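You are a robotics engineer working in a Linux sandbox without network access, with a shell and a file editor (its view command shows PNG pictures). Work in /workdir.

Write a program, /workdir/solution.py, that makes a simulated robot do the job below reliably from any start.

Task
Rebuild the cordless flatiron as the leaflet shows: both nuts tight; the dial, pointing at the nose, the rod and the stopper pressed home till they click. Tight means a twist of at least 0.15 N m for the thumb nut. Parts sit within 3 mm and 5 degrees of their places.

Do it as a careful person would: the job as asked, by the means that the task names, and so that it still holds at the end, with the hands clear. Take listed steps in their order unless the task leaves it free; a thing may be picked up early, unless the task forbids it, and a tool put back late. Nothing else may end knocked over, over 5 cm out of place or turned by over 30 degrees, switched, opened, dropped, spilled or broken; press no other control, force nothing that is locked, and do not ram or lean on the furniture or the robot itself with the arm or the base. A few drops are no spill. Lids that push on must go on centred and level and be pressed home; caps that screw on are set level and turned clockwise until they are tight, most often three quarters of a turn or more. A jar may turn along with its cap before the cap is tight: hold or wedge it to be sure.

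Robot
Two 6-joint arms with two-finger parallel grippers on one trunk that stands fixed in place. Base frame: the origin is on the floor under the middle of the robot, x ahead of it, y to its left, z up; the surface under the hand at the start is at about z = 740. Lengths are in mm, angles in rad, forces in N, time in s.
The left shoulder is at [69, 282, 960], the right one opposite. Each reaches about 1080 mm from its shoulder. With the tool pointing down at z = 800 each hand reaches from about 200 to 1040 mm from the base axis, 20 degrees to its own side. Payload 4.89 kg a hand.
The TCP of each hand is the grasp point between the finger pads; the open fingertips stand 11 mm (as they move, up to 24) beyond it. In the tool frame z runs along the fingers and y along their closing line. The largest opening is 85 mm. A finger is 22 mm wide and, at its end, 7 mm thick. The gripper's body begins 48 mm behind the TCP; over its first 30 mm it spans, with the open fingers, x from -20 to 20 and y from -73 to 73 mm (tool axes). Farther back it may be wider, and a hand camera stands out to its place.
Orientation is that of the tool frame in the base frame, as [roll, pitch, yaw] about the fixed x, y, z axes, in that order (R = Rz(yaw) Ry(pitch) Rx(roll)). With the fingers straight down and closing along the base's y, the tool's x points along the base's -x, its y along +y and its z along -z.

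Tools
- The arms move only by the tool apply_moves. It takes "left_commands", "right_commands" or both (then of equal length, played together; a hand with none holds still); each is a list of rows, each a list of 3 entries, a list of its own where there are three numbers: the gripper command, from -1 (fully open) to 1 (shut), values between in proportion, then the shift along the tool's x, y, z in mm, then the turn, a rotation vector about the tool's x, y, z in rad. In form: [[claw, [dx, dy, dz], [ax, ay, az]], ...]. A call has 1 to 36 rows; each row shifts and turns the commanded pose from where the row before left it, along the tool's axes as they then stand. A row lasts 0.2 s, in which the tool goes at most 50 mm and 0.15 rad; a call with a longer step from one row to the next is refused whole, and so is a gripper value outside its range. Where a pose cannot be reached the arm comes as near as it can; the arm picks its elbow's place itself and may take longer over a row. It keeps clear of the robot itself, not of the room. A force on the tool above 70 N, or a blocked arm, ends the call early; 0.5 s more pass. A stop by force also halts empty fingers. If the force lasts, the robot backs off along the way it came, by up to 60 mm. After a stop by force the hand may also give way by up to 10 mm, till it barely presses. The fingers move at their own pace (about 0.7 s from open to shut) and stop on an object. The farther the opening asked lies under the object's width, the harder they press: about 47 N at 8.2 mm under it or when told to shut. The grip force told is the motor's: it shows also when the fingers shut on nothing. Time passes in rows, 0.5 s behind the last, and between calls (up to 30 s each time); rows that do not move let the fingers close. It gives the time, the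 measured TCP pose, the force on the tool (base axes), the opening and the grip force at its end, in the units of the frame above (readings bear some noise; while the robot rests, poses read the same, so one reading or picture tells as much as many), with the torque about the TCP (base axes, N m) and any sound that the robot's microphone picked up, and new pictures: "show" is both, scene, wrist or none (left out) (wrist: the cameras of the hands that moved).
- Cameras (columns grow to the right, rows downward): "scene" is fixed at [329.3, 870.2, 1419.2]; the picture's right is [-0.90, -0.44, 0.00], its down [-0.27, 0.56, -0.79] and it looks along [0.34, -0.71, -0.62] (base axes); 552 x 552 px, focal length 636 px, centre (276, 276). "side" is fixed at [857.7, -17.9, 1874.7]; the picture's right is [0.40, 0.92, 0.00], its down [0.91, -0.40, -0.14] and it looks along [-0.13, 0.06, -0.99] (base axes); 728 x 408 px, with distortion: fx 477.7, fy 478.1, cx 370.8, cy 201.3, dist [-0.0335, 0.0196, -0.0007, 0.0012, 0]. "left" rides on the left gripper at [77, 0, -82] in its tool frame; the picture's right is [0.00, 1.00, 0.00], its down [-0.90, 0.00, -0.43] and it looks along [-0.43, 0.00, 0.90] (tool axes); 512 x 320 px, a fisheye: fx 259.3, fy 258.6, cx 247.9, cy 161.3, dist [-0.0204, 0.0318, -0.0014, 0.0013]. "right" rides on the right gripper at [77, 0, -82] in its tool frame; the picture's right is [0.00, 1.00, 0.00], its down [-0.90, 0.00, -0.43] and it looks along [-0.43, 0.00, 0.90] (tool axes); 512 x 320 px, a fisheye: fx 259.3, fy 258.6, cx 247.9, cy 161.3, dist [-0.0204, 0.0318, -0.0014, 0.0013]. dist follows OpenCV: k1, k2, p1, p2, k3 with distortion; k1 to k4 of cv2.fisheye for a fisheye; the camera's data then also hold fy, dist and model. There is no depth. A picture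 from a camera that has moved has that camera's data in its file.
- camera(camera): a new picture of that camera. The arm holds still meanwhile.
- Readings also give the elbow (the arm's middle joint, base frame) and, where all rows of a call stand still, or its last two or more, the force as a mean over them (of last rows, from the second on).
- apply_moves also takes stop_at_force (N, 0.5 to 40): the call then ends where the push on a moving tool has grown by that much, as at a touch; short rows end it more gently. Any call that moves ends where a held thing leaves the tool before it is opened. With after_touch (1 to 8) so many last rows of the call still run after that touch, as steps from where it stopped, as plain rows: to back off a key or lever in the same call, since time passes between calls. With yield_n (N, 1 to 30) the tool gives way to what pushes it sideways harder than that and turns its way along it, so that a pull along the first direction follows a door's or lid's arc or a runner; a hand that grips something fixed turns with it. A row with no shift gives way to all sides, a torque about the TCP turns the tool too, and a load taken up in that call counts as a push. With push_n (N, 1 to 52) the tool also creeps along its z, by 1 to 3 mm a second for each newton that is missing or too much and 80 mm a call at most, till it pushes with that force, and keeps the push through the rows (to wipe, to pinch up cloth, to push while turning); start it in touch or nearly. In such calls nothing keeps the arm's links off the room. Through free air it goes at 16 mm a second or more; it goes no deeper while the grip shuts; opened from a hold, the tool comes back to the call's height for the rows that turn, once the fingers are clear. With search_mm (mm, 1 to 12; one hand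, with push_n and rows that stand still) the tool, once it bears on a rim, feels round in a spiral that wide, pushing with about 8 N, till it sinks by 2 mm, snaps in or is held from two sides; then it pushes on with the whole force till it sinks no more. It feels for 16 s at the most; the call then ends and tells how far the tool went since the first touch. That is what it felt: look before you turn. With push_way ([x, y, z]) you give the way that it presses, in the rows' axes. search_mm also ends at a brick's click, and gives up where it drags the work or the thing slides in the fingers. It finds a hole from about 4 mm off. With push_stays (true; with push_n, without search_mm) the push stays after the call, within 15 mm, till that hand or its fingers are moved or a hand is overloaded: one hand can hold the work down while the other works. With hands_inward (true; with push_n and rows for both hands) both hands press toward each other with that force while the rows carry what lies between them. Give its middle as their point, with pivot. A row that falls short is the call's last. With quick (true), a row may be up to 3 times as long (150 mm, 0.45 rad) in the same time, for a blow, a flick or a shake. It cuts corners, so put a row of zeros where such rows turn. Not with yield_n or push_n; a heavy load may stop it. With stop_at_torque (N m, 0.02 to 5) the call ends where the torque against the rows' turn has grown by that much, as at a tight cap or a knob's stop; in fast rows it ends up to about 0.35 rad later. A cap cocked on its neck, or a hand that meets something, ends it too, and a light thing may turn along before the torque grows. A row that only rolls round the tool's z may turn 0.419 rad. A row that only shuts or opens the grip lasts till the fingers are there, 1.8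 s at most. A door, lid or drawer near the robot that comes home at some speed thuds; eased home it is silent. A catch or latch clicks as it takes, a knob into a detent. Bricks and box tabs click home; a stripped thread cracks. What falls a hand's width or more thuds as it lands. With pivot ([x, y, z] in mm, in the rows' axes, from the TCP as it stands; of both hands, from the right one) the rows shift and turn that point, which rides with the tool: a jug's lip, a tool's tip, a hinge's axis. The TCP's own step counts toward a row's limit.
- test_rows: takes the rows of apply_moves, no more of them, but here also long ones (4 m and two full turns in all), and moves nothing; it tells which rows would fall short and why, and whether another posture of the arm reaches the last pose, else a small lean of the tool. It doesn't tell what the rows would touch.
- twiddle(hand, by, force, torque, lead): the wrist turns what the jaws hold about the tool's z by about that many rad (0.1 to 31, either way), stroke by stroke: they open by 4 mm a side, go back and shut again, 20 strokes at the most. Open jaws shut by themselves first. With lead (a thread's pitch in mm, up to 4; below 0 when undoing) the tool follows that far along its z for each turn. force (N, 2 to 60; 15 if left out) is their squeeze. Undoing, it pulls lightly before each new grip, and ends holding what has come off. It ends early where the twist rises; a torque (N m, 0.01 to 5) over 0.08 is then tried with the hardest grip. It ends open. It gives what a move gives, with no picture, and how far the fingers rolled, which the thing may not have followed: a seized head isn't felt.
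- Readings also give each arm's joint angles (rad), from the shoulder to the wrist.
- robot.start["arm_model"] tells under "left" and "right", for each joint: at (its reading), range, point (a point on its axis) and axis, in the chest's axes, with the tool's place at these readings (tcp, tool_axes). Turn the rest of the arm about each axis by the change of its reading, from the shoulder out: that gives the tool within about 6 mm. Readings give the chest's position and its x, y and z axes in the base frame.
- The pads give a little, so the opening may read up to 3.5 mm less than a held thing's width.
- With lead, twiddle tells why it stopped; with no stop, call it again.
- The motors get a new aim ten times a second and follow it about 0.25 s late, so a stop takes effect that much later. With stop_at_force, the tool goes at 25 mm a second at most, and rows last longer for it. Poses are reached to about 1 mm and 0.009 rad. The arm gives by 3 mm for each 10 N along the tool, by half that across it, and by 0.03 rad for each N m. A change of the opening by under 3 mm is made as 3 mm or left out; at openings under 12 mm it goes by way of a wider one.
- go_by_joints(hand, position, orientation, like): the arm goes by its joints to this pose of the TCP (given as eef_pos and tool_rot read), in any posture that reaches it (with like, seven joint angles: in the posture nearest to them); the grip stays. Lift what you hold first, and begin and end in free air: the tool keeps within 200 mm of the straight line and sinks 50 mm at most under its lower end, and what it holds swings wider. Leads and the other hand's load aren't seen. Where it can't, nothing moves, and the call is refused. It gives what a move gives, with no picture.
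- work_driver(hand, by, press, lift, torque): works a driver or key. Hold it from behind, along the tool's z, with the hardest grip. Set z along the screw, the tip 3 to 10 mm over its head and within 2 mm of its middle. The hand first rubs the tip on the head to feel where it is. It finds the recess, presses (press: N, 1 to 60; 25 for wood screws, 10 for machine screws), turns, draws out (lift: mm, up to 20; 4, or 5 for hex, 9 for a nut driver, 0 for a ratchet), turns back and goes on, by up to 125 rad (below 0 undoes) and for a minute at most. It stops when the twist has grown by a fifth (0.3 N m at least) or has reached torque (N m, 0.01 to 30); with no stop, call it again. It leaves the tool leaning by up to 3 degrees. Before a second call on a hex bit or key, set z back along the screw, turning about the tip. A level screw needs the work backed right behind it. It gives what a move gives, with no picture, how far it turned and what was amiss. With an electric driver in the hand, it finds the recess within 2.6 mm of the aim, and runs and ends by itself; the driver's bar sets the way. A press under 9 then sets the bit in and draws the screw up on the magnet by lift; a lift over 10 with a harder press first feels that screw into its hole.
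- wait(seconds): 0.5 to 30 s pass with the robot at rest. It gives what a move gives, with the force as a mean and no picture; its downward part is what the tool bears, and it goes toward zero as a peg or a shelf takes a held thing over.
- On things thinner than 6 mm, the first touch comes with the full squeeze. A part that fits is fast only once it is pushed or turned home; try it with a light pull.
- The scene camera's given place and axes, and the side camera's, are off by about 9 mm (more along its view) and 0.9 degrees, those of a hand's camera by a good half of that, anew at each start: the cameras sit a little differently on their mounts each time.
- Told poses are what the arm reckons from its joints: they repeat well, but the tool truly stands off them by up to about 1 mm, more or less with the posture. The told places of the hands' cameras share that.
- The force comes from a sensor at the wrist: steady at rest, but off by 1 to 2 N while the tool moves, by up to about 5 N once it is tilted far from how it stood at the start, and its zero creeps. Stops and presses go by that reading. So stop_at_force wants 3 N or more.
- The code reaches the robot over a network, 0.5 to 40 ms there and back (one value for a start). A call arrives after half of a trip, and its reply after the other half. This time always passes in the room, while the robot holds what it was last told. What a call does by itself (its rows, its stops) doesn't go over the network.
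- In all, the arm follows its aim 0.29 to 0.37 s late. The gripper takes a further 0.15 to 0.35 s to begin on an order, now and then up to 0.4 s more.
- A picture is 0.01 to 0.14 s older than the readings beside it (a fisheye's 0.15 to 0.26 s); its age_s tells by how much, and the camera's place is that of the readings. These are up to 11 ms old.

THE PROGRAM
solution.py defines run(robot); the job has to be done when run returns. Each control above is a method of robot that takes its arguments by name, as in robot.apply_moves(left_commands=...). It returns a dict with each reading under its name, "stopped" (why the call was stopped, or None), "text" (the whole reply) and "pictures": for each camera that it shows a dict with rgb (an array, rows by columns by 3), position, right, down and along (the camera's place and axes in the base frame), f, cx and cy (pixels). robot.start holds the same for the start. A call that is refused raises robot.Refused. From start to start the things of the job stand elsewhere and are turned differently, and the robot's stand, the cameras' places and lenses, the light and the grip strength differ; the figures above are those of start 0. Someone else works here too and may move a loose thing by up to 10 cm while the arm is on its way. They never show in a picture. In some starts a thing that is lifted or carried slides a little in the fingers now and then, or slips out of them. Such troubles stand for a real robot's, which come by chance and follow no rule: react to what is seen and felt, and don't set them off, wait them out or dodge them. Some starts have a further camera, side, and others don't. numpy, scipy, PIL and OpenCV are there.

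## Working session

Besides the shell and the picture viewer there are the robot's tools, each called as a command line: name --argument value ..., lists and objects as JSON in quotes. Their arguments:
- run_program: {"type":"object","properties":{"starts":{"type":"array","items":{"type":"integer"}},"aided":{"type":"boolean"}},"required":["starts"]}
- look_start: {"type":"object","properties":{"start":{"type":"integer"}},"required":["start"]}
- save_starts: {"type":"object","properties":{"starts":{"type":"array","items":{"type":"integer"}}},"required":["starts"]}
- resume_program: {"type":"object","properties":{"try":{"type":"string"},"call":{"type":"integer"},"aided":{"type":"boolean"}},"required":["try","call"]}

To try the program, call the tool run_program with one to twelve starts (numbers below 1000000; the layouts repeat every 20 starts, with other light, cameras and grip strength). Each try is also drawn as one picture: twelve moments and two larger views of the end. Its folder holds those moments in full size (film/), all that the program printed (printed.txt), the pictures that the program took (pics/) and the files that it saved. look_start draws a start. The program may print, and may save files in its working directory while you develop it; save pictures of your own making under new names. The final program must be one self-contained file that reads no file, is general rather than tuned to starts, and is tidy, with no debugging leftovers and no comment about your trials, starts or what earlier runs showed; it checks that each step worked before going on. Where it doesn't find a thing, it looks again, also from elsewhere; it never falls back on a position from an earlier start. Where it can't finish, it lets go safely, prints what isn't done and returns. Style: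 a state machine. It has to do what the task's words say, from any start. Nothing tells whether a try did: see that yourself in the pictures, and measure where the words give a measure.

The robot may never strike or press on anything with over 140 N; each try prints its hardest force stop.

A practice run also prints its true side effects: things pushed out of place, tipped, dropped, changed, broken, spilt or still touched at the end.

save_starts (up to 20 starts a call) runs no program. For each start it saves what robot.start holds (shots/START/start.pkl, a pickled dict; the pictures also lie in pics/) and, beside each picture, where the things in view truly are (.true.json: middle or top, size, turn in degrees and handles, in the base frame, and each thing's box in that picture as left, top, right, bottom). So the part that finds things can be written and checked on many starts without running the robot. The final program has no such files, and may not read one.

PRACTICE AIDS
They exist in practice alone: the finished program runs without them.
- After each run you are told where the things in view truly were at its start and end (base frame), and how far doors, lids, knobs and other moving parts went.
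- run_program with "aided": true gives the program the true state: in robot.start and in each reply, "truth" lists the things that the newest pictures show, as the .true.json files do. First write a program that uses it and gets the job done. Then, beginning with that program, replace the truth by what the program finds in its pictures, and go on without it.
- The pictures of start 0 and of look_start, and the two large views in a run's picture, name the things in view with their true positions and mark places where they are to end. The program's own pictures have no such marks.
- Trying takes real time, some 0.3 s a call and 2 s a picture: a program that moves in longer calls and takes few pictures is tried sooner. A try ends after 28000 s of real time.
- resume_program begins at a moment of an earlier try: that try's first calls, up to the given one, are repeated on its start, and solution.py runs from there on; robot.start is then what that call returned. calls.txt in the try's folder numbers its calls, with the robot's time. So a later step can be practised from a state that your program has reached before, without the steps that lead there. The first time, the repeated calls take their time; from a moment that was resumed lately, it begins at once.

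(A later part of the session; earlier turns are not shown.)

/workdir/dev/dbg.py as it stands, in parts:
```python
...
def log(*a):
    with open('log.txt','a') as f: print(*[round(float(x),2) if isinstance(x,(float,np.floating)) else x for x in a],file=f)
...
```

```bash
cd /workdir/dev; cat src/40_arm.py src/20_models.py
```

```text
# --------------------------------------------------------------------------
# The arms
# --------------------------------------------------------------------------

ROWS_PER_CALL = 36
ROW_TIME = 0.2
FULL_OPENING = 85.0
LINK_RADIUS = 52.0
HAND_BULK = ((0, 30, -70), (0, -30, -70), (60, 0, -105), (0, 0, -150))


class Setback(Exception):
    """A step did not work out; the state machine recovers and tries again."""


class Arm:
    """One arm with its hand and camera: its kinematics, and the calls that move it."""

    def __init__(self, robot, side):
        self.robot, self.side = robot, side
        self.outward = 1 if side == "left" else -1
        self.camera = Camera()
        self.reading = robot.start
        self.aim = self.tool
        self.opening = FULL_OPENING
        self.load = None
        self.clicked = False
        self.rest = tool_pose((370, self.outward * 345, 1040))
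        self.partner = None

        model = robot.start["arm_model"][side]
        points, across = np.array(model["point"]), np.array(model["axis"][1])
        self.base = points[0] + robot.start["chest position"]
        self.upper = length(np.cross(points[3] - points[1], across))
        self.fore = length(np.cross(points[4] - points[3], across))
        self.sideways = (points[5] - points[0]) @ across
        self.wrist = length(np.cross(points[6] - points[5], model["axis"][6]))
        self.hand = abs((model["tcp"] - points[5]) @ model["axis"][6])
        self.ranges = np.array(model["range"])[[1, 3, 4, 6]]

    def _read(self, name):
        return np.array(self.reading[f"{self.side}_{name}"], float)

    @property
    def tool(self):
        return frame(self._read("eef_pos"), Rotation.from_euler("xyz", self._read("tool_rot")).as_matrix())

    @property
    def width(self):
        return float(self._read("width"))

    @property
    def squeeze(self):
        return float(self._read("finger_force"))

    @property
    def force(self):
        return self._read("force")

    @property
    def torque(self):
        return self._read("wrist_torque")

    def heading(self, tool):
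        offset = (tool[:3, 3] - self.hand * tool[:3, 2] - self.base)[:2]
        return np.arctan2(offset[1], offset[0]) - np.arcsin(np.clip(self.sideways / length(offset), -1, 1))

    def links(self, tool, spare=0.0):
        """Points along the wrist and forearm at this pose, or None if it is out of reach."""
        heading = self.heading(tool)
        ahead, left = frame(turn=heading * Z)[:3, :2].T
        along = tool[:3, 2]
        wrist_axis = unit(np.cross(along, left))
        third = tool[:3, 3] - self.hand * along
        second = third - self.wrist * wrist_axis
        first = second - self.sideways * left
        out, up = (first - self.base) @ ahead, first[2] - self.base[2]
        span = np.hypot(out, up)
        if not 220 < span < self.upper + self.fore - 8 - 10 * spare or abs(along @ left) > 0.8 - 0.1 * spare:
            return None
        elbow = np.arccos((span ** 2 - self.upper ** 2 - self.fore ** 2) / (2 * self.upper * self.fore))
        shoulder = np.arctan2(out, up) - np.arctan2(self.fore * np.sin(elbow), self.upper + self.fore * np.cos(elbow))
        pitch = shoulder + elbow + np.arctan2(wrist_axis[2], wrist_axis @ ahead)
        roll = np.arctan2(tool[:3, 1] @ wrist_axis, -tool[:3, 0] @ wrist_axis)
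        joints, margin = np.array([shoulder, elbow, pitch, roll]), 0.02 + 0.08 * spare
        if (joints < self.ranges[:, 0] + margin).any() or (joints > self.ranges[:, 1] - margin).any():
            return None
        bend = self.base + self.upper * (np.sin(shoulder) * ahead + np.cos(shoulder) * Z)
        return np.array([third + 40 * along, third - 20 * along, (third + second) / 2, second - 20 * wrist_axis,
                         (first + second) / 2, first + 20 * self.outward * left, *np.linspace(first, bend, 6)])

    def room_to_partner(self, tool):
        """How far this arm, at that pose, stays from the other one."""
        mine, theirs = (np.concatenate([points for points in (moved(pose, HAND_BULK), arm.links(pose)) if points is not None])
                        for arm, pose in ((self, tool), (self.partner, self.partner.aim)))
        return length(mine[:, None] - theirs).min() - 2 * LINK_RADIUS

    def line(self, start, end, speed=235.0, turn_rate=0.7):
        """Poses a row apart from start to end, turning the way that the last joint allows."""
        ends = []
        for pose in (start, end):
            (yaw, lean), heading = attitude(pose), self.heading(pose)
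            ends.append(np.r_[pose[:3, 3], heading + wrapped(yaw - heading), lean])
        change = ends[1] - ends[0]
        count = int(max(length(change[:3]) / speed, length(change[3:]) / turn_rate) / ROW_TIME) + 1
        while True:
            poses = [tool_pose(s[:3], s[3], s[4:]) for s in np.linspace(*ends, count + 1)]
            if max(gap(*pair)[1] for pair in itertools.pairwise(poses)) < 0.149:
                return poses[1:]
            count += 1 + count // 10

    def _send(self, steps, **options):
        claw = float(np.clip(1 - 2 * self.opening / FULL_OPENING, -1, 1))
        rows = [[claw, step[:3, 3].tolist(), turn_of(step).tolist()] for step in steps]
        self.reading = self.robot.apply_moves(**{f"{self.side}_commands": rows}, **options)
        self.clicked |= any(sound in self.reading["text"] for sound in ("snap", "click"))
        return self.reading["stopped"] or ("out of reach" if "out of reach" in self.reading["text"] else None)

    def follow(self, poses, settle=0, **options):
        """Moves through the poses; returns why it stopped short, or None."""
        poses = list(poses) + [poses[-1]] * settle
        for first in range(0, len(poses), ROWS_PER_CALL):
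            chunk = [self.aim] + poses[first:first + ROWS_PER_CALL]
            stopped = self._send([inverse(a) @ b for a, b in itertools.pairwise(chunk)], **options)
            if stopped:
                self.aim = self._nearest_on(chunk) if "row's line" in stopped else self.tool
                return stopped
            self.aim = chunk[-1]
        return None

    def _nearest_on(self, poses):
        """The place on a path where the tool has got to."""
        here, options = self.tool[:3, 3], []
        for start, end in itertools.pairwise(poses):
            step = end[:3, 3] - start[:3, 3]
            options.append(shifted(start, step * np.clip((here - start[:3, 3]) @ step / (step @ step + 1e-9), 0, 1)))
        return min(options, key=lambda pose: length(pose[:3, 3] - here))

    def slide(self, goal, speed=235.0, **options):
        return self.follow(self.line(self.aim, goal, speed), **options)

    def stay(self, rows=1, **options):
        stopped = self._send([np.eye(4)] * rows, **options)
        if stopped or options:
            self.aim = self.tool
        return stopped

    def trim(self):
        """In free air the reading strays little from the aim: the rest is an error in `aim`."""
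        error = inverse(self.aim) @ self.tool
        shift, turn = error[:3, 3], turn_of(error)
        self.aim = self.aim @ frame(shift - 0.8 * np.clip(shift, -1, 1), turn - 0.8 * np.clip(turn, -0.008, 0.008))

    def home_in(self, goal):
        """Takes out, sideways, what the joints' friction leaves of the way to a goal just reached."""
        for _ in range(3):
            error = (goal - self.tool)[:3, 3] * (1, 1, 0)
            if length(error) < 0.35:
                break
            self.follow([shifted(self.aim, 0.7 * error)])

    def lower(self, height, speed, force):
        """Goes straight down until the TCP is at that height; tells whether it met something first."""
        return bool(self.slide(shifted(self.aim, (height - self.aim[2, 3]) * Z), speed, stop_at_force=force))

    def bear_down(self, force, rows=3, **options):
        """Sinks until the hand pushes straight down with that force."""
        return self.stay(rows, push_n=force, push_way=(-self.aim[2, :3]).tolist(), **options)

    def rise(self, by, speed=100.0):
        return self.slide(shifted(self.aim, by * Z), speed)

    def twiddle(self, **options):
        self.reading = self.robot.twiddle(hand=self.side, **options)
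        self.aim, self.opening = self.tool, self.width
        return self.reading["text"]

    def set_opening(self, opening):
        self.opening = float(np.clip(opening, 0, FULL_OPENING))
        return self.stay()

    def picture(self):
        shot = self.robot.camera(camera=self.side)["pictures"][self.side]
        return View(shot, self.camera, self.tool, self.width)

    def preview(self, tool):
        """The geometry of a picture not yet taken."""
        carried = [] if self.load is None else [Thing(self.load.shape, tool @ self.load.pose)]
        return View(self.robot.start["pictures"][self.side], self.camera, tool, self.width, carried)


# --------------------------------------------------------------------------
# Shapes.  A part's z is up as it sits in the iron, with 0 at its underside;
# its x runs from the nose to the heel, with 0 at the (front) hole.
# --------------------------------------------------------------------------

NOZZLE_X, SPINDLE_X, REAR_X, FILLER_X = 28.0, 87.0, 147.0, -32.0
STUD_TOP, NOZZLE_TOP, SPINDLE_TOP = 110.0, 46.0, 40.0
SOLE_RIM, SOLE_TOP, SKIRT_TOP, SHELF_TOP, TANK_TOP, HANDLE_TOP = 8.0, 10.0, 30.0, 57.6, 85.0, 101.0
SOLE_WIDTHS = np.array([0.8, 14.6, 25.2, 33.4, 41.0, 46.2, 50.3, 52.8, 53.6, 53.2, 51.7, 49.0, 45.4])


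def sole_outline(nose, heel, scale=1.0):
    return list(zip(np.linspace(nose, heel, len(SOLE_WIDTHS)), scale * SOLE_WIDTHS))


def pin(radius, foot, top, x, y=0.0):
    return lathe([(radius, foot), (radius, top - 0.9 * radius), (0.5 * radius, top)], x, y, sides=12)


SOLEPLATE = Shape(
    [mirrored((0, sole_outline(-72, 168)), (SOLE_RIM, sole_outline(-72, 168))),
     pin(3, SOLE_TOP, STUD_TOP, 0), pin(3, SOLE_TOP, STUD_TOP, REAR_X),
     pin(3.8, SOLE_TOP, NOZZLE_TOP, NOZZLE_X), pin(3, SOLE_TOP, SPINDLE_TOP, SPINDLE_X)],
    spacing=4)

SKIRT = Shape(
    [mirrored((0, sole_outline(-71, 167.5, 0.99)), (5.8, sole_outline(-71, 167.5, 0.98)),
              (9.3, sole_outline(-64, 166.5, 0.875))),
     mirrored(*[(z, [(-50.4, 10.2), (-15, 26.2), (165.2, 26.4)]) for z in (9.3, 20)]),
     pin(2.5, 20, 27, REAR_X, 16), pin(2.5, 20, 27, REAR_X, -16)],
    [*bore(3.3, 20), circle(4.3, 20, NOZZLE_X), circle(11.5, 0, NOZZLE_X)[::-1],
     *bore(3.8, 20, SPINDLE_X), *bore(3.3, 20, REAR_X)],
    spacing=4)

TANK = Shape(
    [mirrored((0, [(-49, 10.4), (-15, 26), (44, 26)]), (26.8, [(-48.3, 10), (-15, 26), (44, 26)]),
              (28.6, [(-46.6, 8), (-15, 25), (44, 25)])),
     mirrored((28.6, [(-17.6, 23.6), (44, 23.6)]), (50, [(-16.4, 21.5), (41.6, 21.5)]),
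              (55, [(-15.2, 18.6), (41, 18.6)]))],
    [*bore(3.3, 55), *bore(5.4, 55, NOZZLE_X), circle(6.1, 28.6, FILLER_X)],
    spacing=3)

HEEL = Shape(
    [mirrored((0, rounded(-17, 17, 26, 6.5)), (52.4, rounded(-15.9, 15.9, 24.5, 7)),
              (55, rounded(-14.5, 14.5, 23, 5.6)))],
    [*bore(3.3, 55), circle(2.9, 0, 0, 16)[::-1], circle(2.9, 0, 0, -16)[::-1]], spacing=3)

HANDLE = Shape(
    [mirrored((0, rounded(-14.7, 161.7, 13, 9)), (3.5, rounded(-16.3, 163.3, 15, 9.5)),
              (13.5, rounded(-16.2, 163.2, 15, 9.5)), (16, rounded(-15, 162, 14, 9)))],
    [*bore(3.3, 16), *bore(5.3, 16, NOZZLE_X), *bore(3.3, 16, REAR_X), rectangle((49.7, 126.2), (-9, 9), 16.6)],
    spacing=3)

GASKET = Shape([lathe([(10.9, 0), (10.9, 9.5)])], bore(4.3, 9.5))
POINTER = [(-18.4, 0, 12.7), (2.2, -7.4, 12.7), (2.2, 7.4, 12.7)]
DIAL = Shape([lathe([(20.1, 0), (19.8, 11), (19, 12.5)], sides=32)],
             [POINTER, circle(3.6, 0)[::-1]] * 4)  # the crisp marks outweigh the knurled rim
NUT = Shape([lathe([(10.5, 0), (11.4, 0.8), (11.6, 14.2), (9.4, 15.4), (4, 16)])], [circle(3.6, 0)[::-1]] * 2)
ROD = Shape([lathe([(2.6, 0), (4.9, 1.5), (5, 40.2)]), lathe([(8.6, 40.2), (9, 41.2), (8.8, 58.6), (7.3, 60)])])
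STOPPER = Shape([lathe([(4.6, 0), (5.6, 1.2), (6.3, 8.2)]), lathe([(7.4, 8.2), (9, 9.2), (9, 21), (6.4, 22.8)])],
                spacing=1.5)

TRAY_FLOOR = 6.0
TRAY_WALLS = [box((-125, 125), (-155, 155), (0, TRAY_FLOOR)),
              box((-125, -119), (-155, 155), (0, 11)), box((119, 125), (-155, 155), (0, 11)),
              box((-125, 125), (-155, -149), (0, 11)), box((-125, 125), (149, 155), (0, 11))]
FELT_BORDER = rectangle((-118.7, 118.7), (-148.7, 148.7), TRAY_FLOOR)
TRAY = Shape(TRAY_WALLS, [FELT_BORDER], spacing=8)
FITTINGS_TRAY = Shape(
    TRAY_WALLS + [box((44, 76), (-116, -84), (TRAY_FLOOR, 18)), box((45, 75), (-45, -15), (TRAY_FLOOR, 26))],
    [FELT_BORDER, circle(6.2, 18, 60, -100), circle(5.5, 26, 60, -30)], spacing=8)

LEAFLET = Shape(
    [mirrored((0, [(0, 210), (193, 210)]), (265, [(141, 210)]))],
    [moved(frame(turn=-62 * DEG * Y), rectangle((0, 300), (-210, 210), 0))], spacing=12)

TURNING_HAND = Shape([lathe([(28, 0), (55, 50), (108, 100), (108, 155), (65, 330)], sides=12)], spacing=20)
SEARCH_PATCH = Shape([lathe([(radius, 0), (radius, 1)]) for radius in (40, 110)], spacing=30)


@dataclass(frozen=True)
class Paint:
    """A colour as `View.colours` gives it, and how far it may stray."""
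    colour: tuple
    spread: tuple


WOOD = Paint((0.19, -0.36, 0.0, 0.0), (0.11, 0.20, 1.0, 9))
NEUTRAL = Paint((0.02, -0.06, -0.1, 0.0), (0.10, 0.16, 1.0, 9))
FELT = Paint((0.01, -0.05, -0.28, 0.0), (0.10, 0.16, 0.3, 9))
PRINT = Paint((-0.30, -0.02, 0.0, 0.0), (0.70, 0.22, 2.5, 9))
WHITE = Paint((0.02, -0.08, 0.3, 0.65), (0.11, 0.17, 1.0, 0.45))
BLACK = Paint((0.02, -0.06, -1.2, -0.85), (0.15, 0.20, 1.1, 0.6))
TEAL = Paint((-0.90, -0.04, -0.15, 0.0), (0.50, 0.20, 1.0, 9))
BLUE = Paint((-0.26, 0.16, -0.15, 0.0), (0.22, 0.16, 1.0, 9))
ORANGE = Paint((0.64, -0.80, -0.6, 0.0), (0.26, 0.50, 1.1, 9))
YELLOW = Paint((0.23, -1.20, -0.2, 0.0), (0.16, 0.55, 1.0, 9))


UPRIGHT, ON_END, UPSIDE_DOWN = 0 * Y, np.pi / 2 * Y, np.pi * Y
ON_LEFT, ON_RIGHT = np.pi / 2 * X, -np.pi / 2 * X


@dataclass(frozen=True, eq=False)
class Kind:
    """How a thing looks and lies.

    `period` is the turn about its z after which it looks the same, `rests` are the turns with which
    it is usually found lying, `upsets` those that take a fall.
    """
    shape: Shape
    paint: Paint
    chart_height: float
    period: float = 2 * np.pi
    rests: tuple = (UPRIGHT,)
    upsets: tuple = ()
    painted: float = 0.4
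    loose: bool = True
    least: float = 0.35


TRAYS = ("tray", "other tray")
NUTS = ("front nut", "rear nut")
KINDS = {
    **dict.fromkeys(TRAYS, Kind(TRAY, FELT, 6, np.pi, loose=False, least=0.2)),
    "leaflet": Kind(LEAFLET, PRINT, 5, np.pi / 2, loose=False),
    "skirt": Kind(SKIRT, TEAL, 14, upsets=(178 * DEG * Y,)),
    "tank": Kind(TANK, BLUE, 25, upsets=(ON_END, ON_LEFT, ON_RIGHT, UPSIDE_DOWN)),
    "soleplate": Kind(SOLEPLATE, NEUTRAL, 8, loose=False),
    "handle": Kind(HANDLE, WHITE, 18, upsets=(ON_LEFT, ON_RIGHT, UPSIDE_DOWN), painted=0.3),
    "heel block": Kind(HEEL, WHITE, 40, np.pi, upsets=(ON_END, ON_LEFT, UPSIDE_DOWN), painted=0.3),
    "gasket": Kind(GASKET, ORANGE, 10, 0.0, (UPRIGHT, ON_END)),
    "rod": Kind(ROD, YELLOW, 13, 0.0, (84 * DEG * Y,), (UPSIDE_DOWN,)),
    **dict.fromkeys(NUTS, Kind(NUT, BLACK, 14, 0.0, upsets=(ON_END, UPSIDE_DOWN))),
    "dial": Kind(DIAL, WHITE, 16, upsets=(UPSIDE_DOWN,), painted=0.07),
    "stopper": Kind(STOPPER, NEUTRAL, 18, 0.0, (92 * DEG * Y, UPSIDE_DOWN, UPRIGHT), least=0.18),
}


def fingertip(width):
    """How far the fingertips stand beyond the TCP at this opening."""
    return np.sqrt(57.5 ** 2 - (width / 2 - 5.5) ** 2) - 33


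@lru_cache(maxsize=None)
def gripper_shape(width):
    """The hand in its tool frame, for an opening in whole mm."""
    tip, inner = fingertip(width), width / 2
    solids = [box((-20, 20), (-42, 42), (-100, -48)),
              lathe([(30, -92), (39, -110), (39, -200)], sides=12),
              box((-58, -32), (-18, 18), (-150, -78)),
              [(x, y, z) for x, z in ((83, -79), (62, -88), (104, -114), (83, -125)) for y in (-14, 14)],
              [(x, y, z) for x, z in ((72, -103), (72, -113), (38, -116), (38, -126)) for y in (-5, 5)]]
    for side in (1, -1):
        solids += [box((-11, 11), (side * inner, side * (inner + 7)), (tip - 39, tip)),
                   box((-8, 8), (side * inner, side * (inner + 13.5)), (tip - 39, tip - 7)),
                   np.concatenate([box((-14, 14), (side * (inner + 2), side * (inner + 15)), [tip - 39]),
                                   box((-14, 14), [side * (inner + 30)], [tip - 48]),
                                   box((-19.5, 19.5), (side * 12, side * 72), [-84])])]
    return Shape(solids, spacing=5)


@lru_cache(maxsize=None)
def finger_shape(width):
    """The part of the hand that its own camera sees."""
    return Shape(gripper_shape(width).solids[:1] + gripper_shape(width).solids[5:])
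```

```bash
cd /workdir/dev; ls ../runs | tail -14; grep -n "" ../runs/010_start214/log.txt | sed -n '/\[10[0-9]\]/,/\[165\]/p' | cut -c1-230 | head -90; cat dbg.py
```

```text
009_start112
009_start113
010_start101
010_start104
010_start109
010_start111
010_start202
010_start210
010_start214
010_start215
010_start216
010_start217
010_start218
010_start219
33:    [100]  z 773.6 F [ 1.   0.1 -0.1] w 34.3 g 0.0 
34:    [102]  z 899.9 F [ 1.  -0.2 -0.5] w 85.2 g 0.1 
35:[102] t=166 cpu=28 CHECK gasket r
36:  iron [552.2 -29.2 740. ] -6.58 0.73 err [-1.1  0.3  0. ] true yaw -6.0 tilt 0
37:  seated [-0.4 -0.5 -0.5] r[ 0.  -0.  -1.4] 0.87 err [-0.4  0.1 -0.7] true yaw 81.0 tilt 0
38:[106] t=172 cpu=28 FIND skirt r
39:  found [750.4 206.3 759.5] yaw 10.11 tilt 0.0 score 0.76 err [ 0.4 -0.7  0.5] true yaw 10.0 tilt 0
40:[111] t=182 cpu=29 GRIP skirt l
41:  plan MOUNT pitch 0 cost 0.0 yaw 10.11 lee 0
42:    [114]  z 817.8 F [-0.3  0.   0.4] w 71.3 g 0.0 
43:    [116] {'stop_at_force': 7} z 777.8 F [-0.3  0.1  0.4] w 71.3 g 0.1 
44:    [117]  z 777.9 F [-0.7  0.   0.4] w 54.0 g 37.3 
45:[118] t=194 cpu=30 MOUNT skirt l
46:  SETBACK mount the skirt has slid in the fingers
47:[120] t=196 cpu=30 RECOVER skirt l
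48:[120] t=196 cpu=30 SET_DOWN skirt l
49:    [122] {'stop_at_force': 5} z 785.6 F [-0.6  0.1 -1. ] w 54.0 g 37.3 stopped in row 7: 
50:    [123] {'push_n': 4} z 784.0 F [-1.6  0.   2.9] w 54.0 g 38.1 
51:    [124]  z 782.7 F [-0.6  0.3 -0.2] w 71.3 g 0.0 
52:    [126]  z 822.5 F [-0.4  0.2 -0.6] w 85.2 g 0.1 
53:[126] t=206 cpu=30 FIND skirt l
54:  found [464.5 218.9 758.4] yaw 0.13 tilt 4.98 score 0.83 err [-0.5 -0.1  0.4] true yaw 0.0 tilt 5
55:[130] t=211 cpu=34 GRIP skirt l
56:  plan SET_DOWN pitch 0 cost 0.0 yaw 0.2 lee 0
57:    [133]  z 820.9 F [-0.8  0.4  0.2] w 71.3 g 0.1 
58:    [135] {'stop_at_force': 7} z 777.1 F [-0.6  0.5  0.2] w 71.3 g 0.0 
59:    [136]  z 777.2 F [-1.   0.7  1.1] w 54.0 g 38.7 
60:[137] t=226 cpu=34 SET_DOWN skirt l
61:    [139] {'stop_at_force': 5} z 780.9 F [-0.1  0.4 -1. ] w 54.0 g 38.4 stopped in row 7: 
62:    [140] {'push_n': 4} z 779.9 F [-1.4 -0.2  2.7] w 54.0 g 38.1 
63:    [141]  z 778.1 F [-0.5  0.2  0. ] w 71.3 g 0.1 
64:    [143]  z 817.8 F [-1.   0.  -0.1] w 85.2 g 0.1 
65:[143] t=235 cpu=34 FIND skirt l
66:  found [464.7 218.7 758.1] yaw -0.43 tilt 4.65 score 0.83 err [-0.3 -0.3  0.1] true yaw 0.0 tilt 5
67:[147] t=241 cpu=37 GRIP skirt l
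68:  plan SET_DOWN pitch 0 cost 0.0 yaw -0.35 lee 0
69:    [150]  z 820.5 F [-0.3  0.7 -0.1] w 71.3 g 0.1 
70:    [152] {'stop_at_force': 7} z 776.0 F [-0.6  0.2  0. ] w 71.3 g 0.1 
71:    [153]  z 776.1 F [-0.8  0.2  0. ] w 54.0 g 38.2 
72:[154] t=254 cpu=37 SET_DOWN skirt l
73:    [156] {'stop_at_force': 5} z 780.5 F [-0.7 -0.1 -1. ] w 54.0 g 38.3 stopped in row 7: 
74:    [157] {'push_n': 4} z 779.9 F [ 0.  -0.2  2.9] w 54.0 g 38.6 
75:    [158]  z 778.3 F [-0.7 -0.1 -0.2] w 71.3 g 0.0 
76:    [160]  z 818.3 F [-0.2 -0.1 -0.4] w 85.2 g 0.1 
77:[160] t=262 cpu=37 FIND skirt l
78:  found [463.6 220.4 758. ] yaw -0.28 tilt 4.82 score 0.83 err [-0.4 -0.6 -0. ] true yaw 0.0 tilt 5
79:[164] t=268 cpu=39 GRIP skirt l
80:  plan SET_DOWN pitch 0 cost 0.0 yaw -0.21 lee 0
81:    [167]  z 819.8 F [-0.5  0.2 -0.3] w 71.3 g 0.1 
82:    [172] {'stop_at_force': 7} z 776.0 F [-0.5  0.2  0.2] w 71.3 g 0.0 
83:    [173]  z 776.1 F [-0.3  0.1  0.7] w 54.0 g 38.3 
84:[174] t=283 cpu=39 SET_DOWN skirt l
85:    [176] {'stop_at_force': 5} z 780.8 F [-0.6  0.  -0.8] w 54.0 g 38.4 stopped in row 7: 
86:    [177] {'push_n': 4} z 779.3 F [0.6 0.8 2.3] w 54.0 g 38.4 
87:    [178]  z 778.3 F [-0.3  0.2 -0.1] w 71.3 g 0.1 
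88:    [180]  z 818.1 F [-0.3 -0.1 -0.6] w 85.2 g 0.1 
89:[180] t=292 cpu=39 FIND skirt l
90:  found [463.4 218.4 757.8] yaw 0.17 tilt 4.57 score 0.82 err [-0.6 -0.6 -0.2] true yaw 0.0 tilt 5
91:[184] t=297 cpu=41 GRIP skirt l
92:  plan SET_DOWN pitch 0 cost 0.0 yaw 0.23 lee 0
93:    [187]  z 819.7 F [-0.6  0.1 -0.2] w 71.3 g 0.0 
94:    [191] {'stop_at_force': 7} z 775.7 F [-0.4  0.7  0. ] w 71.3 g 0.2 
95:    [192]  z 775.8 F [-0.8  0.9  1.2] w 54.0 g 39.1 
96:[193] t=312 cpu=42 SET_DOWN skirt l
97:    [195] {'stop_at_force': 5} z 780.1 F [-0.3  0.5 -0.8] w 54.0 g 38.6 stopped in row 7: 
98:    [196] {'push_n': 4} z 779.7 F [-1.5  0.2  2.6] w 54.0 g 38.8 
99:    [197]  z 778.7 F [-0.4 -0.1 -0.4] w 71.3 g 0.0 
100:    [199]  z 818.5 F [-0.6  0.2 -0.6] w 85.2 g 0.1 
101:[199] t=321 cpu=42 FIND skirt l
102:  found [464.2 220.3 758. ] yaw -0.03 tilt 4.69 score 0.82 err [ 0.2 -0.7  0. ] true yaw 0.0 tilt 5
103:[203] t=326 cpu=44 GRIP skirt l
104:  plan SET_DOWN pitch 0 cost 0.0 yaw 0.04 lee 0
105:    [206]  z 819.9 F [-0.5  0.3 -0.4] w 71.3 g 0.1 
106:    [211] {'stop_at_force': 7} z 776.7 F [-0.7  0.2 -0.4] w 71.3 g 0.1 
107:    [212]  z 776.7 F [-0.5  0.3 -0.4] w 54.0 g 38.6 
108:[213] t=342 cpu=44 SET_DOWN skirt l
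109:    [215] {'stop_at_force': 5} z 781.6 F [-0.2  0.1 -0.9] w 54.0 g 39.0 stopped in row 7: 
110:    [216] {'push_n': 4} z 781.0 F [-1.6 -0.2  3. ] w 54.0 g 38.9 
111:    [217]  z 780.9 F [-0.4 -0.2 -0.3] w 71.3 g 0.0 
112:    [219]  z 819.8 F [-0.6 -0.2 -0.5] w 85.2 g 0.1 
113:[219] t=351 cpu=44 FIND skirt l
114:  found [462.7 218.6 757.8] yaw 0.21 tilt 4.48 score 0.83 err [-0.3 -0.4 -0.2] true yaw 0.0 tilt 5
115:[223] t=357 cpu=47 GRIP skirt l
116:  plan SET_DOWN pitch 0 cost 0.0 yaw 0.27 lee 0
117:    [226]  z 820.0 F [-0.5  0.4  0. ] w 71.3 g 0.1 
118:    [228] {'stop_at_force': 7} z 775.4 F [-0.6  0.  -0.1] w 71.3 g 0.0 
119:    [229]  z 775.5 F [-0.3  0.3  0.5] w 54.0 g 38.0 
120:[230] t=370 cpu=47 SET_DOWN skirt l
121:    [232] {'stop_at_force': 5} z 780.2 F [ 0.   0.2 -0.8] w 54.0 g 39.2 stopped in row 7: 
122:    [233] {'push_n': 4} z 780.0 F [-1.6 -0.2  3.1] w 54.0 g 38.6 


# ---- development logging
import pickle,time as _t,traceback,re
np.set_printoptions(precision=1,suppress=True,linewidth=200)
_L=[]; _P=[]; _TR={}
TN={'soleplate':'soleplate','skirt':'iron skirt','tank':'water tank','heel block':'heel block','handle':'iron handle','dial':'thermostat dial','gasket':'steam gasket','front nut':'thumb nut','rear nut':'thumb nut','rod':'anti-scale rod','stopper':'filler stopper'}
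def log(*a):
    with open('log.txt','a') as f: print(*[round(float(x),2) if isinstance(x,(float,np.floating)) else x for x in a],file=f)
def ps(T): return f"{T[:3,3]} r{turn_of(T)/DEG}"
class Spy:
    def __init__(s,r): s.r=r; s.start=r.start; s.Refused=r.Refused; s.n=0; s.t=0; s.job=None; s.state=''
    def __getattr__(s,name):
        def call(**k):
            s.n+=1; r=getattr(s.r,name)(**k); s.t=r.get('time',s.t)
            if r.get('truth'): _TR['last']=r['truth']
            if name=='camera':
                a=s.job.arms[k['camera']=='right']; p=dict(r['pictures'][a.side]); p.update(rgb=cv2.imencode('.png',p['rgb'])[1],n=s.n,state=s.state,name=(s.job.to_do or [''])[0],cam=a.side,tool=a.tool,width=a.width,truth=r.get('truth'),mount=a.camera.mount,cast=a.camera.cast,load=None if a.load is None else a.load.pose,things={n:(t.pose,t.score,t.shape is FITTINGS_TRAY) for n,t in s.job.room.things.items()},built=s.job.room.built); _P.append(p)
            else:
                h=k.get('hand') or ('left' if 'left_commands' in k else 'right'); o={a:b for a,b in k.items() if 'commands' not in a and a not in('hand','push_way')}
                extra=[l for l in r['text'].split('\n') if not re.match(r'(time|left_|right_|chest|\w+ joints allow|truth)',l)]
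                rows=k.get(h+'_commands',[]); still=len(rows)==1 and not any(rows[0][1])
                if o or extra or still: log(f'    [{s.n}]',o or '','z',r[h+'_eef_pos'][2],'F',np.array(r[h+'_force']),'w',r[h+'_width'],'g',r[h+'_finger_force'],re.sub(r'; the commanded pose[^|]*| \(\w+ hand\)|the force on the tool changed by as much as was asked','',' | '.join(extra))[:400])
            return r
        return call
def _truth(name,c,R=np.eye(3)):
    t=[t for t in _TR.get('last',[]) if t['name']==TN[name]]
    if not t: return ''
    t=min(t,key=lambda t:length(t['centre']-c)); return f"err {(c-t['centre'])@R} true yaw {t['yaw']} tilt {t['tilt']}"
def _wrap(name,after=None,state=False):
    f=getattr(Job,name)
    def g(self,*a,**k):
        if state: self.robot.state=name; log(f'[{self.robot.n}] t={self.robot.t:.0f} cpu={_t.process_time():.0f}',name.upper(),(self.to_do or [''])[0],self.arm.side[0])
        try: r=f(self,*a,**k)
        except (Setback,self.robot.Refused) as e:
            if state: log('  SETBACK',name,e)
            raise
        if after: after(self,r)
        return r
    setattr(Job,name,g)
def _found(j,r):
    if r is State.SEARCH: log('  SETBACK find (missing)')
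    if r is State.GRIP: t=j.room.things[j.name]; log('  found',t.centre,'yaw',yaw_of(t.pose)/DEG,'tilt',np.arccos(np.clip(t.pose[2,2],-1,1))/DEG,'score',t.score,_truth(j.name,t.centre))
for _s in State:
    if _s is not State.DONE: _wrap(_s.name.lower(),{'FIND':_found}.get(_s.name),True)
_wrap('plan',lambda j,r:log('  plan',r.name,'pitch',j.step.grasp.pitch,'cost',j.step.grasp.cost,'yaw',attitude(grasping_tool(j.room.things[j.name],j.step.grasp))[0]/DEG,'lee',leeway(j.room,j.arm,grasping_tool(j.room.things[j.name],j.step.grasp),j.step.grasp.width,(j.name,))[1]))
_wrap('check_load',lambda j,r:log('  load',moved(j.arm.load.pose,j.arm.load.shape.centre)-moved(inverse(j.step.grasp.pose),j.arm.load.shape.centre),'r',turn_of(j.arm.load.pose@j.step.grasp.pose)/DEG,j.arm.load.score,_truth(j.name,moved(j.arm.tool@j.arm.load.pose,j.arm.load.shape.centre),j.arm.tool[:3,:3])))
_wrap('find_on_iron',lambda j,r:log('  seated',ps(inverse(j.seat)@r.pose),r.score,_truth(j.name,r.centre)))
_wrap('locate_iron',lambda j,r:log('  iron',j.iron.pose[:3,3],yaw_of(j.iron.pose)/DEG,j.iron.score,_truth('soleplate',moved(j.iron.pose,SOLEPLATE.centre))))
def run(robot):
    spy=Spy(robot); job=spy.job=Job(spy)
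    try: job.run()
    except Exception: log(traceback.format_exc()); print(traceback.format_exc()[-300:])
    pickle.dump(_P,open('views.pkl','wb'))
```

```bash
cd /workdir/dev; export OMP_NUM_THREADS=1 OPENBLAS_NUM_THREADS=1; python rv.py 10 214:119-133; cat rv.py
```

```text
from viz import *
import sys,glob
def runviews(run,s):
    P=pickle.load(open(glob.glob(f'/workdir/runs/{int(run):03d}_start{s}/views.pkl')[0],'rb')); V={}
    for p in P:
        c=Camera(); c.mount,c.cast=p['mount'],p['cast']; p['rgb']=cv2.imdecode(p['rgb'],-1); v=View(p,c,p['tool'],p['width']); v.p=p
        v.things={n:Thing(FITTINGS_TRAY if f else assembled(p['built']) if n=='soleplate' and p['built'] else KINDS[p['name'] if n=='passing' else n].shape,T,sc) for n,(T,sc,f) in p['things'].items()}
        v.load=None if p['load'] is None else Thing(KINDS[p['name']].shape,p['tool']@p['load'])
        V[p['n']]=v
    return V
def draw(v,things=None,k=1.):
    im=cv2.resize((255*(v.rgb/255.)**.8).astype(np.uint8),None,fx=k,fy=k,interpolation=cv2.INTER_CUBIC)
    if things is None: things=[t for n,t in v.things.items() if n not in('leaflet',)+TRAYS]+([v.load] if v.load else [])
    for t in things:
        pts,px,n,sz,sure=outline(v,t); ok=v.shows(pts+1.5*unit(v.eye-pts),[o for o in things if o is not t])&sure
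        for q in (px[ok]+.5)*k-.5: cv2.circle(im,(int(q[0]*16),int(q[1]*16)),10,(255,0,0),-1,cv2.LINE_AA,4)
    cv2.putText(im,f"{v.p['n']} {v.p['state']} {v.p['name']}",(3,14),0,.5,(0,255,0),1,cv2.LINE_AA); return im
if __name__=='__main__':
    ims=[]
    for a in sys.argv[2:]:
        s,ns=a.split(':'); V=runviews(sys.argv[1],s)
        for r in ns.split(','):
            lo,hi=(list(map(int,r.split('-')))*2)[:2]; ims+=[draw(v) for n,v in V.items() if lo<=n<=hi]
    sheet(ims,min(3,len(ims)))
```

View /workdir/m.png

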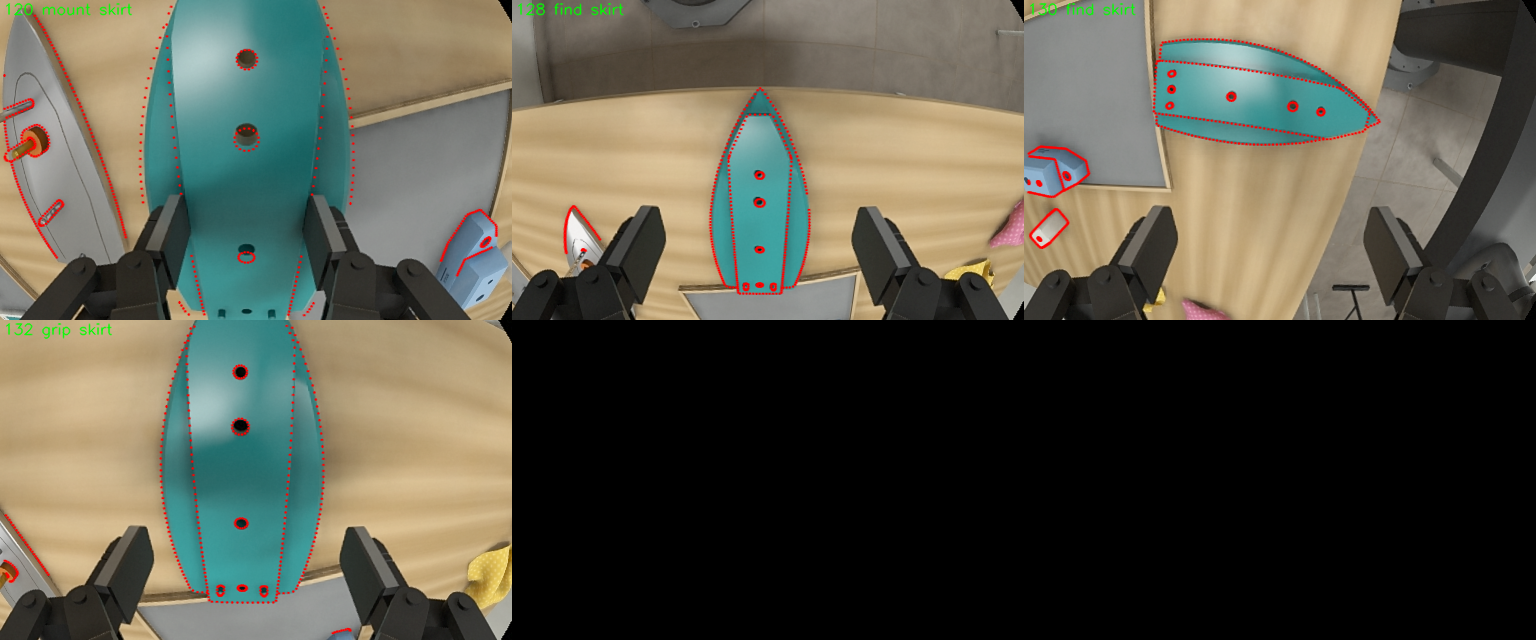

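```bash
cd /workdir/dev; cat > lg.py <<'E'
import sys,re,glob
run=int(sys.argv[1])
for a in sys.argv[2:]:
    s,r=a.split(':'); lo,hi=map(int,r.split('-')); n=0; print('==',s)
    for l in open(glob.glob(f'/workdir/runs/{run:03d}_start{s}/log.txt')[0]):
        m=re.match(r'\s*\[(\d+)\]',l)
        if m: n=int(m.group(1))
        if lo<=n<=hi: print(l.rstrip()[:200])
E
python lg.py 10 101:69-126 109:70-90 215:70-96 218:72-130; cat src/35_finding.py | head -40
```

```text
== 101
[69] t=121 cpu=24 FIND gasket r
  found [ 541.3 -274.1  750.9] yaw 21.53 tilt 90.0 score 0.76 err [ 0.3 -0.1  0.9] true yaw -68.0 tilt 90
[73] t=127 cpu=25 GRIP gasket r
  plan SET_DOWN pitch -45 cost 3.0 yaw 21.53 lee 0
    [76]  z 806.4 F [ 0.8  0.5 -0.3] w 40.4 g 0.1
    [78] {'stop_at_force': 7} z 766.3 F [ 0.1  0.6 -0.2] w 40.4 g 0.1
    [79]  z 766.4 F [ 0.1  0.6 -0.9] w 20.8 g 8.1
[80] t=139 cpu=26 SET_DOWN gasket r
    [82] {'stop_at_force': 5} z 768.0 F [-1.7 -1.  -2.3] w 20.4 g 10.8
    [83] {'push_n': 4} z 764.9 F [-1.2 -2.   3. ] w 20.4 g 10.3
    [84]  z 764.9 F [-1.4 -1.3 -2.2] w 40.0 g 0.0
    [86]  z 812.3 F [-1.7 -0.5 -2.7] w 85.2 g 0.0
[86] t=150 cpu=26 FIND gasket r
  found [ 476.2 -218.8  744.7] yaw 0.0 tilt 0.0 score 0.75 err [ 0.2  0.2 -0.3] true yaw -176.0 tilt 180
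[90] t=155 cpu=27 GRIP gasket r
  plan MOUNT pitch 0 cost 0.0 yaw 15.0 lee 0
    [93]  z 793.7 F [-1.3 -0.1 -0.3] w 39.6 g 0.1
    [95] {'stop_at_force': 7} z 765.6 F [-0.4 -0.3  0.2] w 39.6 g 0.0
    [96]  z 765.6 F [-0.6 -0.1  0.1] w 20.0 g 11.4
[97] t=165 cpu=28 MOUNT gasket r
  load [-0.2  0.9 -0.1] r [ 0.1  0.1 -0.3] 0.67 err [0.3 0.9 0.3] true yaw -177.0 tilt 180
  SETBACK mount the gasket has slid in the fingers
[101] t=169 cpu=28 RECOVER gasket r
[101] t=169 cpu=28 SET_DOWN gasket r
    [103] {'stop_at_force': 5} z 770.7 F [-0.7  0.   0.3] w 20.0 g 11.0
    [104] {'push_n': 4} z 766.8 F [-0.4  0.2  0.5] w 20.0 g 10.9
    [105]  z 766.9 F [ 0.1 -0.2  0.4] w 39.6 g 0.0
    [107]  z 806.9 F [ 0.1 -0.7  0.3] w 85.2 g 0.1
[107] t=179 cpu=28 FIND gasket r
  found [ 474.5 -220.7  744.7] yaw 0.0 tilt 0.0 score 0.72 err [-0.5  0.3 -0.3] true yaw -176.0 tilt 180
[111] t=183 cpu=29 GRIP gasket r
  plan MOUNT pitch 0 cost 0.0 yaw 15.0 lee 0
    [114]  z 794.9 F [-0.8 -0.6 -0.4] w 40.0 g 0.0
    [116] {'stop_at_force': 7} z 766.2 F [-0.6  0.   0.9] w 40.0 g 0.1
    [117]  z 766.2 F [-1.1 -0.6  1.6] w 20.4 g 8.2
[118] t=193 cpu=30 MOUNT gasket r
  load [-1.8  0.5  2.4] r [ 0.3 -6.6  0.2] 0.74 err [-1.8  0.5  1.7] true yaw 173.0 tilt 180
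  load [-1.8  0.5  2.4] r [ 0.3 -6.6  0.2] 0.74 err [-0.9  0.6  2.2] true yaw 173.0 tilt 180
  iron [552.1  -1.  740. ] 0.2 0.68 err [ 0.1  0.1 -0. ] true yaw 0.0 tilt 0
    [123]  z 902.7 F [0.4 0.1 1.1] w 18.0 g 0.1 heard: thud | stopped in row 5: the held thing left the tool
  SETBACK mount the right arm stopped on its way: stopped in row 5 (right hand): the held thing left the tool; the commanded pose is now the measured one
[123] t=198 cpu=30 RECOVER gasket r
    [124]  z 902.8 F [0.3 0.  0.7] w 40.0 g 0.0 heard: thud
    [126]  z 942.3 F [ 0.1 -0.5 -0.5] w 85.2 g 0.1
[126] t=202 cpu=30 CHECK gasket r
  iron [552.4  -0.7 740. ] 0.17 0.71 err [ 0.4  0.4 -0. ] true yaw 0.0 tilt 0
  seated [-1.  0. -0.] r[-0.1 -0.1 -0. ] 0.21 err [460.4 113.4 698.7] true yaw 133.0 tilt 90
  SETBACK check the gasket does not show on the iron
== 109
[70] t=126 cpu=25 FIND gasket r
  found [ 560.4 -357.5  750.8] yaw 0.0 tilt 0.0 score 0.75 err [-0.6  0.5 -0.2] true yaw 170.0 tilt 0
[74] t=133 cpu=26 GRIP gasket r
  plan MOUNT pitch 0 cost 0.0 yaw -30.0 lee 1
    [77]  z 799.8 F [0.4 0.  0.9] w 29.6 g 0.2
    [79] {'stop_at_force': 7} z 771.4 F [0.5 0.  0.8] w 29.6 g 0.1
    [80]  z 771.4 F [ 0.5 -0.1  1. ] w 18.5 g 0.0
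  SETBACK grip the gasket did not come up
[81] t=148 cpu=27 RECOVER gasket r
    [82]  z 822.3 F [0.3 0.3 0.5] w 39.7 g 0.0
    [84]  z 861.5 F [0.9 0.2 0.1] w 85.3 g 0.1
[84] t=152 cpu=27 FIND gasket r
  SETBACK find (missing)
[84] t=152 cpu=27 SEARCH gasket r
[88] t=156 cpu=28 FIND gasket r
  found [ 552.1 -280.6  750.8] yaw 0.0 tilt 0.0 score 0.78 err [ 0.1  0.4 -0.2] true yaw 169.0 tilt 0
== 215
[72] t=126 cpu=24 FIND gasket r
  found [ 669.5 -345.2  750.7] yaw -0.0 tilt 0.0 score 0.82 err [-0.5 -1.2 -0.3] true yaw 31.0 tilt 0
[76] t=133 cpu=24 GRIP gasket r
  plan MOUNT pitch 0 cost 0.0 yaw -15.0 lee 1
    [79]  z 800.1 F [-0.6  0.  -0.2] w 33.9 g 0.0
    [81] {'stop_at_force': 7} z 771.1 F [-0.1  0.6  0.4] w 33.9 g 0.1
    [82]  z 771.1 F [0.  0.8 0.5] w 20.5 g 8.4
[83] t=144 cpu=27 MOUNT gasket r
  load [-0.1  0.1 -0.6] r [-0.2 -0.3 -0.1] 0.83 err [ 0.6 -0.2 -0.4] true yaw 61.0 tilt 0
  load [-0.1  0.1 -0.6] r [-0.2 -0.3 -0.1] 0.83 err [ 0.1 -0.8  0.5] true yaw 61.0 tilt 0
  iron [552.3   0.6 740. ] 0.59 0.67 err [ 0.3 -0.9 -0. ] true yaw 1.0 tilt 0
    [88]  z 859.6 F [0.  0.5 0.5] w 17.9 g 0.0 stopped in row 8: the held thing left the tool
  SETBACK mount the right arm stopped on its way: stopped in row 8 (right hand): the held thing left the tool; the commanded pose is now the measured one
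[88] t=150 cpu=27 RECOVER gasket r
    [89]  z 859.2 F [-0.2  0.4  0.3] w 40.0 g 0.2
    [91]  z 899.6 F [-0.1  0.5 -1. ] w 85.1 g 0.0
[91] t=155 cpu=27 CHECK gasket r
  iron [552.8   0.8 740. ] 0.89 0.69 err [ 0.8 -0.4 -0. ] true yaw 1.0 tilt 0
  seated [-0.9 -1.5 -0.2] r[-0.   0.  -0.6] 0.17 err [ -21.1 -176.3    4.5] true yaw 77.0 tilt 90
  SETBACK check the gasket does not show on the iron
[95] t=160 cpu=27 RECOVER gasket r
[95] t=160 cpu=27 FIND gasket r
  SETBACK find (missing)
[95] t=160 cpu=27 SEARCH gasket r
== 218
[72] t=118 cpu=22 FIND gasket r
  found [ 496.6 -382.4  750.7] yaw -0.0 tilt 0.0 score 0.71 err [-0.4 -0.4 -0.3] true yaw -57.0 tilt 0
[76] t=125 cpu=22 GRIP gasket r
  plan MOUNT pitch 0 cost 2.1 yaw -15.0 lee 0
    [79]  z 800.4 F [0.1 0.1 0.3] w 39.6 g 0.0
    [84] {'stop_at_force': 7} z 776.2 F [0.2 0.  0.9] w 39.6 g 0.0
    [85]  z 776.2 F [0.1 0.1 0.7] w 20.3 g 7.8
[86] t=140 cpu=23 MOUNT gasket r
  load [-0.7  0.5 -0.2] r [-0.1 -0.1  0.1] 0.79 err [-0.4  0.6  0.2] true yaw -31.0 tilt 1
    [89]  z 900.0 F [ 0.5  0.2 -0.3] w 18.4 g 0.0 stopped in row 5: the held thing left the tool
  SETBACK mount the right arm stopped on its way: stopped in row 5 (right hand): the held thing left the tool; the commanded pose is now the measured one
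[89] t=143 cpu=24 RECOVER gasket r
    [90]  z 899.6 F [ 0.2  0.1 -0.4] w 39.6 g 0.1
    [92]  z 930.0 F [ 0.2  0.7 -0.5] w 85.1 g 0.1
[92] t=147 cpu=24 FIND gasket r
  SETBACK find (missing)
[92] t=147 cpu=24 SEARCH gasket r
[96] t=154 cpu=24 FIND gasket r
  found [ 641.6 -170.7  744.7] yaw 0.0 tilt 0.0 score 0.68 err [-0.4  0.3 -0.3] true yaw 71.0 tilt 180
[100] t=159 cpu=25 GRIP gasket r
  plan MOUNT pitch 0 cost 0.0 yaw 15.0 lee 0
    [103]  z 794.8 F [ 0.5 -0.1  0.3] w 40.3 g 0.1
    [105] {'stop_at_force': 7} z 765.1 F [0.5 0.4 0.2] w 40.3 g 0.0
    [106]  z 765.1 F [0.4 0.1 0.5] w 20.3 g 11.2
[107] t=168 cpu=26 MOUNT gasket r
  load [ 0.6  1.1 -0.6] r [-0.2 -0.1 -0. ] 0.6 err [0.4 0.8 0.2] true yaw 71.0 tilt 180
  SETBACK mount the gasket has slid in the fingers
[111] t=171 cpu=26 RECOVER gasket r
[111] t=171 cpu=26 SET_DOWN gasket r
    [113] {'stop_at_force': 5} z 769.4 F [0.7 0.4 0. ] w 20.3 g 11.8
    [114] {'push_n': 4} z 766.2 F [ 0.1 -0.3  1.8] w 20.3 g 11.5
    [115]  z 766.2 F [ 0.3 -0.1  0.3] w 39.6 g 0.1
    [117]  z 805.9 F [ 0.4  0.2 -0.4] w 85.1 g 0.1
[117] t=181 cpu=26 FIND gasket r
  found [ 502.7 -172.8  744.7] yaw 0.0 tilt 0.0 score 0.67 err [-0.3  0.2 -0.3] true yaw 70.0 tilt 180
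[121] t=186 cpu=27 GRIP gasket r
  plan MOUNT pitch 0 cost 0.0 yaw 15.0 lee 0
    [124]  z 794.4 F [ 0.5 -0.7  0. ] w 40.0 g 0.0
    [126] {'stop_at_force': 7} z 765.3 F [ 0.3 -0.2  0.1] w 40.0 g 0.1
    [127]  z 765.4 F [ 0.  -0.2  0.2] w 20.3 g 9.3
[128] t=196 cpu=28 MOUNT gasket r
  SETBACK mount the gasket has slid in the fingers
[130] t=198 cpu=28 RECOVER gasket r
[130] t=198 cpu=28 SET_DOWN gasket r
# --------------------------------------------------------------------------
# Finding things: colour tells where to try, edges tell whether it is there
# --------------------------------------------------------------------------

CELL = 4.0
GRID = np.stack(np.meshgrid(np.arange(200, 1240, CELL), np.arange(-800, 800, CELL), [0.0], indexing="ij"), -1)[:, :, 0]


def cell_of(point):
    return tuple(np.clip(np.round((point - GRID[0, 0])[:2] / CELL).astype(int), 0, np.array(GRID.shape[:2]) - 1))


def cells_near(thing, margin):
    cells = GRID + (thing.corners[:, 2].min() + 4) * Z
    return thing.distance(cells.reshape(-1, 3), margin).reshape(GRID.shape[:2]) < margin


def chart(views, paint, z, known=()):
    """For each cell at the height z, the share of views that show the paint there (with no paint: a bump)."""
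    painted, shown = np.zeros((2, *GRID.shape[:2]), np.float32)
    for view in views:
        pixels = view.project(GRID + z * Z)
        weight = view.scale(GRID + z * Z) ** 2
        clear = (view.open_pixels & ~view.silhouette(known, 3)).astype(np.float32)
        painted += weight * sample(clear * view.likeness(paint) if paint else view.bumps(clear), pixels)
        shown += weight * sample(clear, pixels)
    return painted / (shown + 0.05)


def footprint(thing, margin=0.0):
    """The cells under a thing that stands at the origin, as a square kernel."""
    half = int((length(thing.corners[:, :2]).max() + 50) / CELL) + 1
    cells = np.zeros((2 * half + 1,) * 2, np.uint8)
    for solid in thing.shape.solids:
        corners = moved(thing.pose, solid)[:, 1::-1] / CELL + half
        cv2.fillConvexPoly(cells, cv2.convexHull(corners.round().astype(np.int32)), 1)
    return cv2.dilate(cells, disc(margin / CELL)).astype(np.float32)


def blobs(share, shape, poses, allowed):
```

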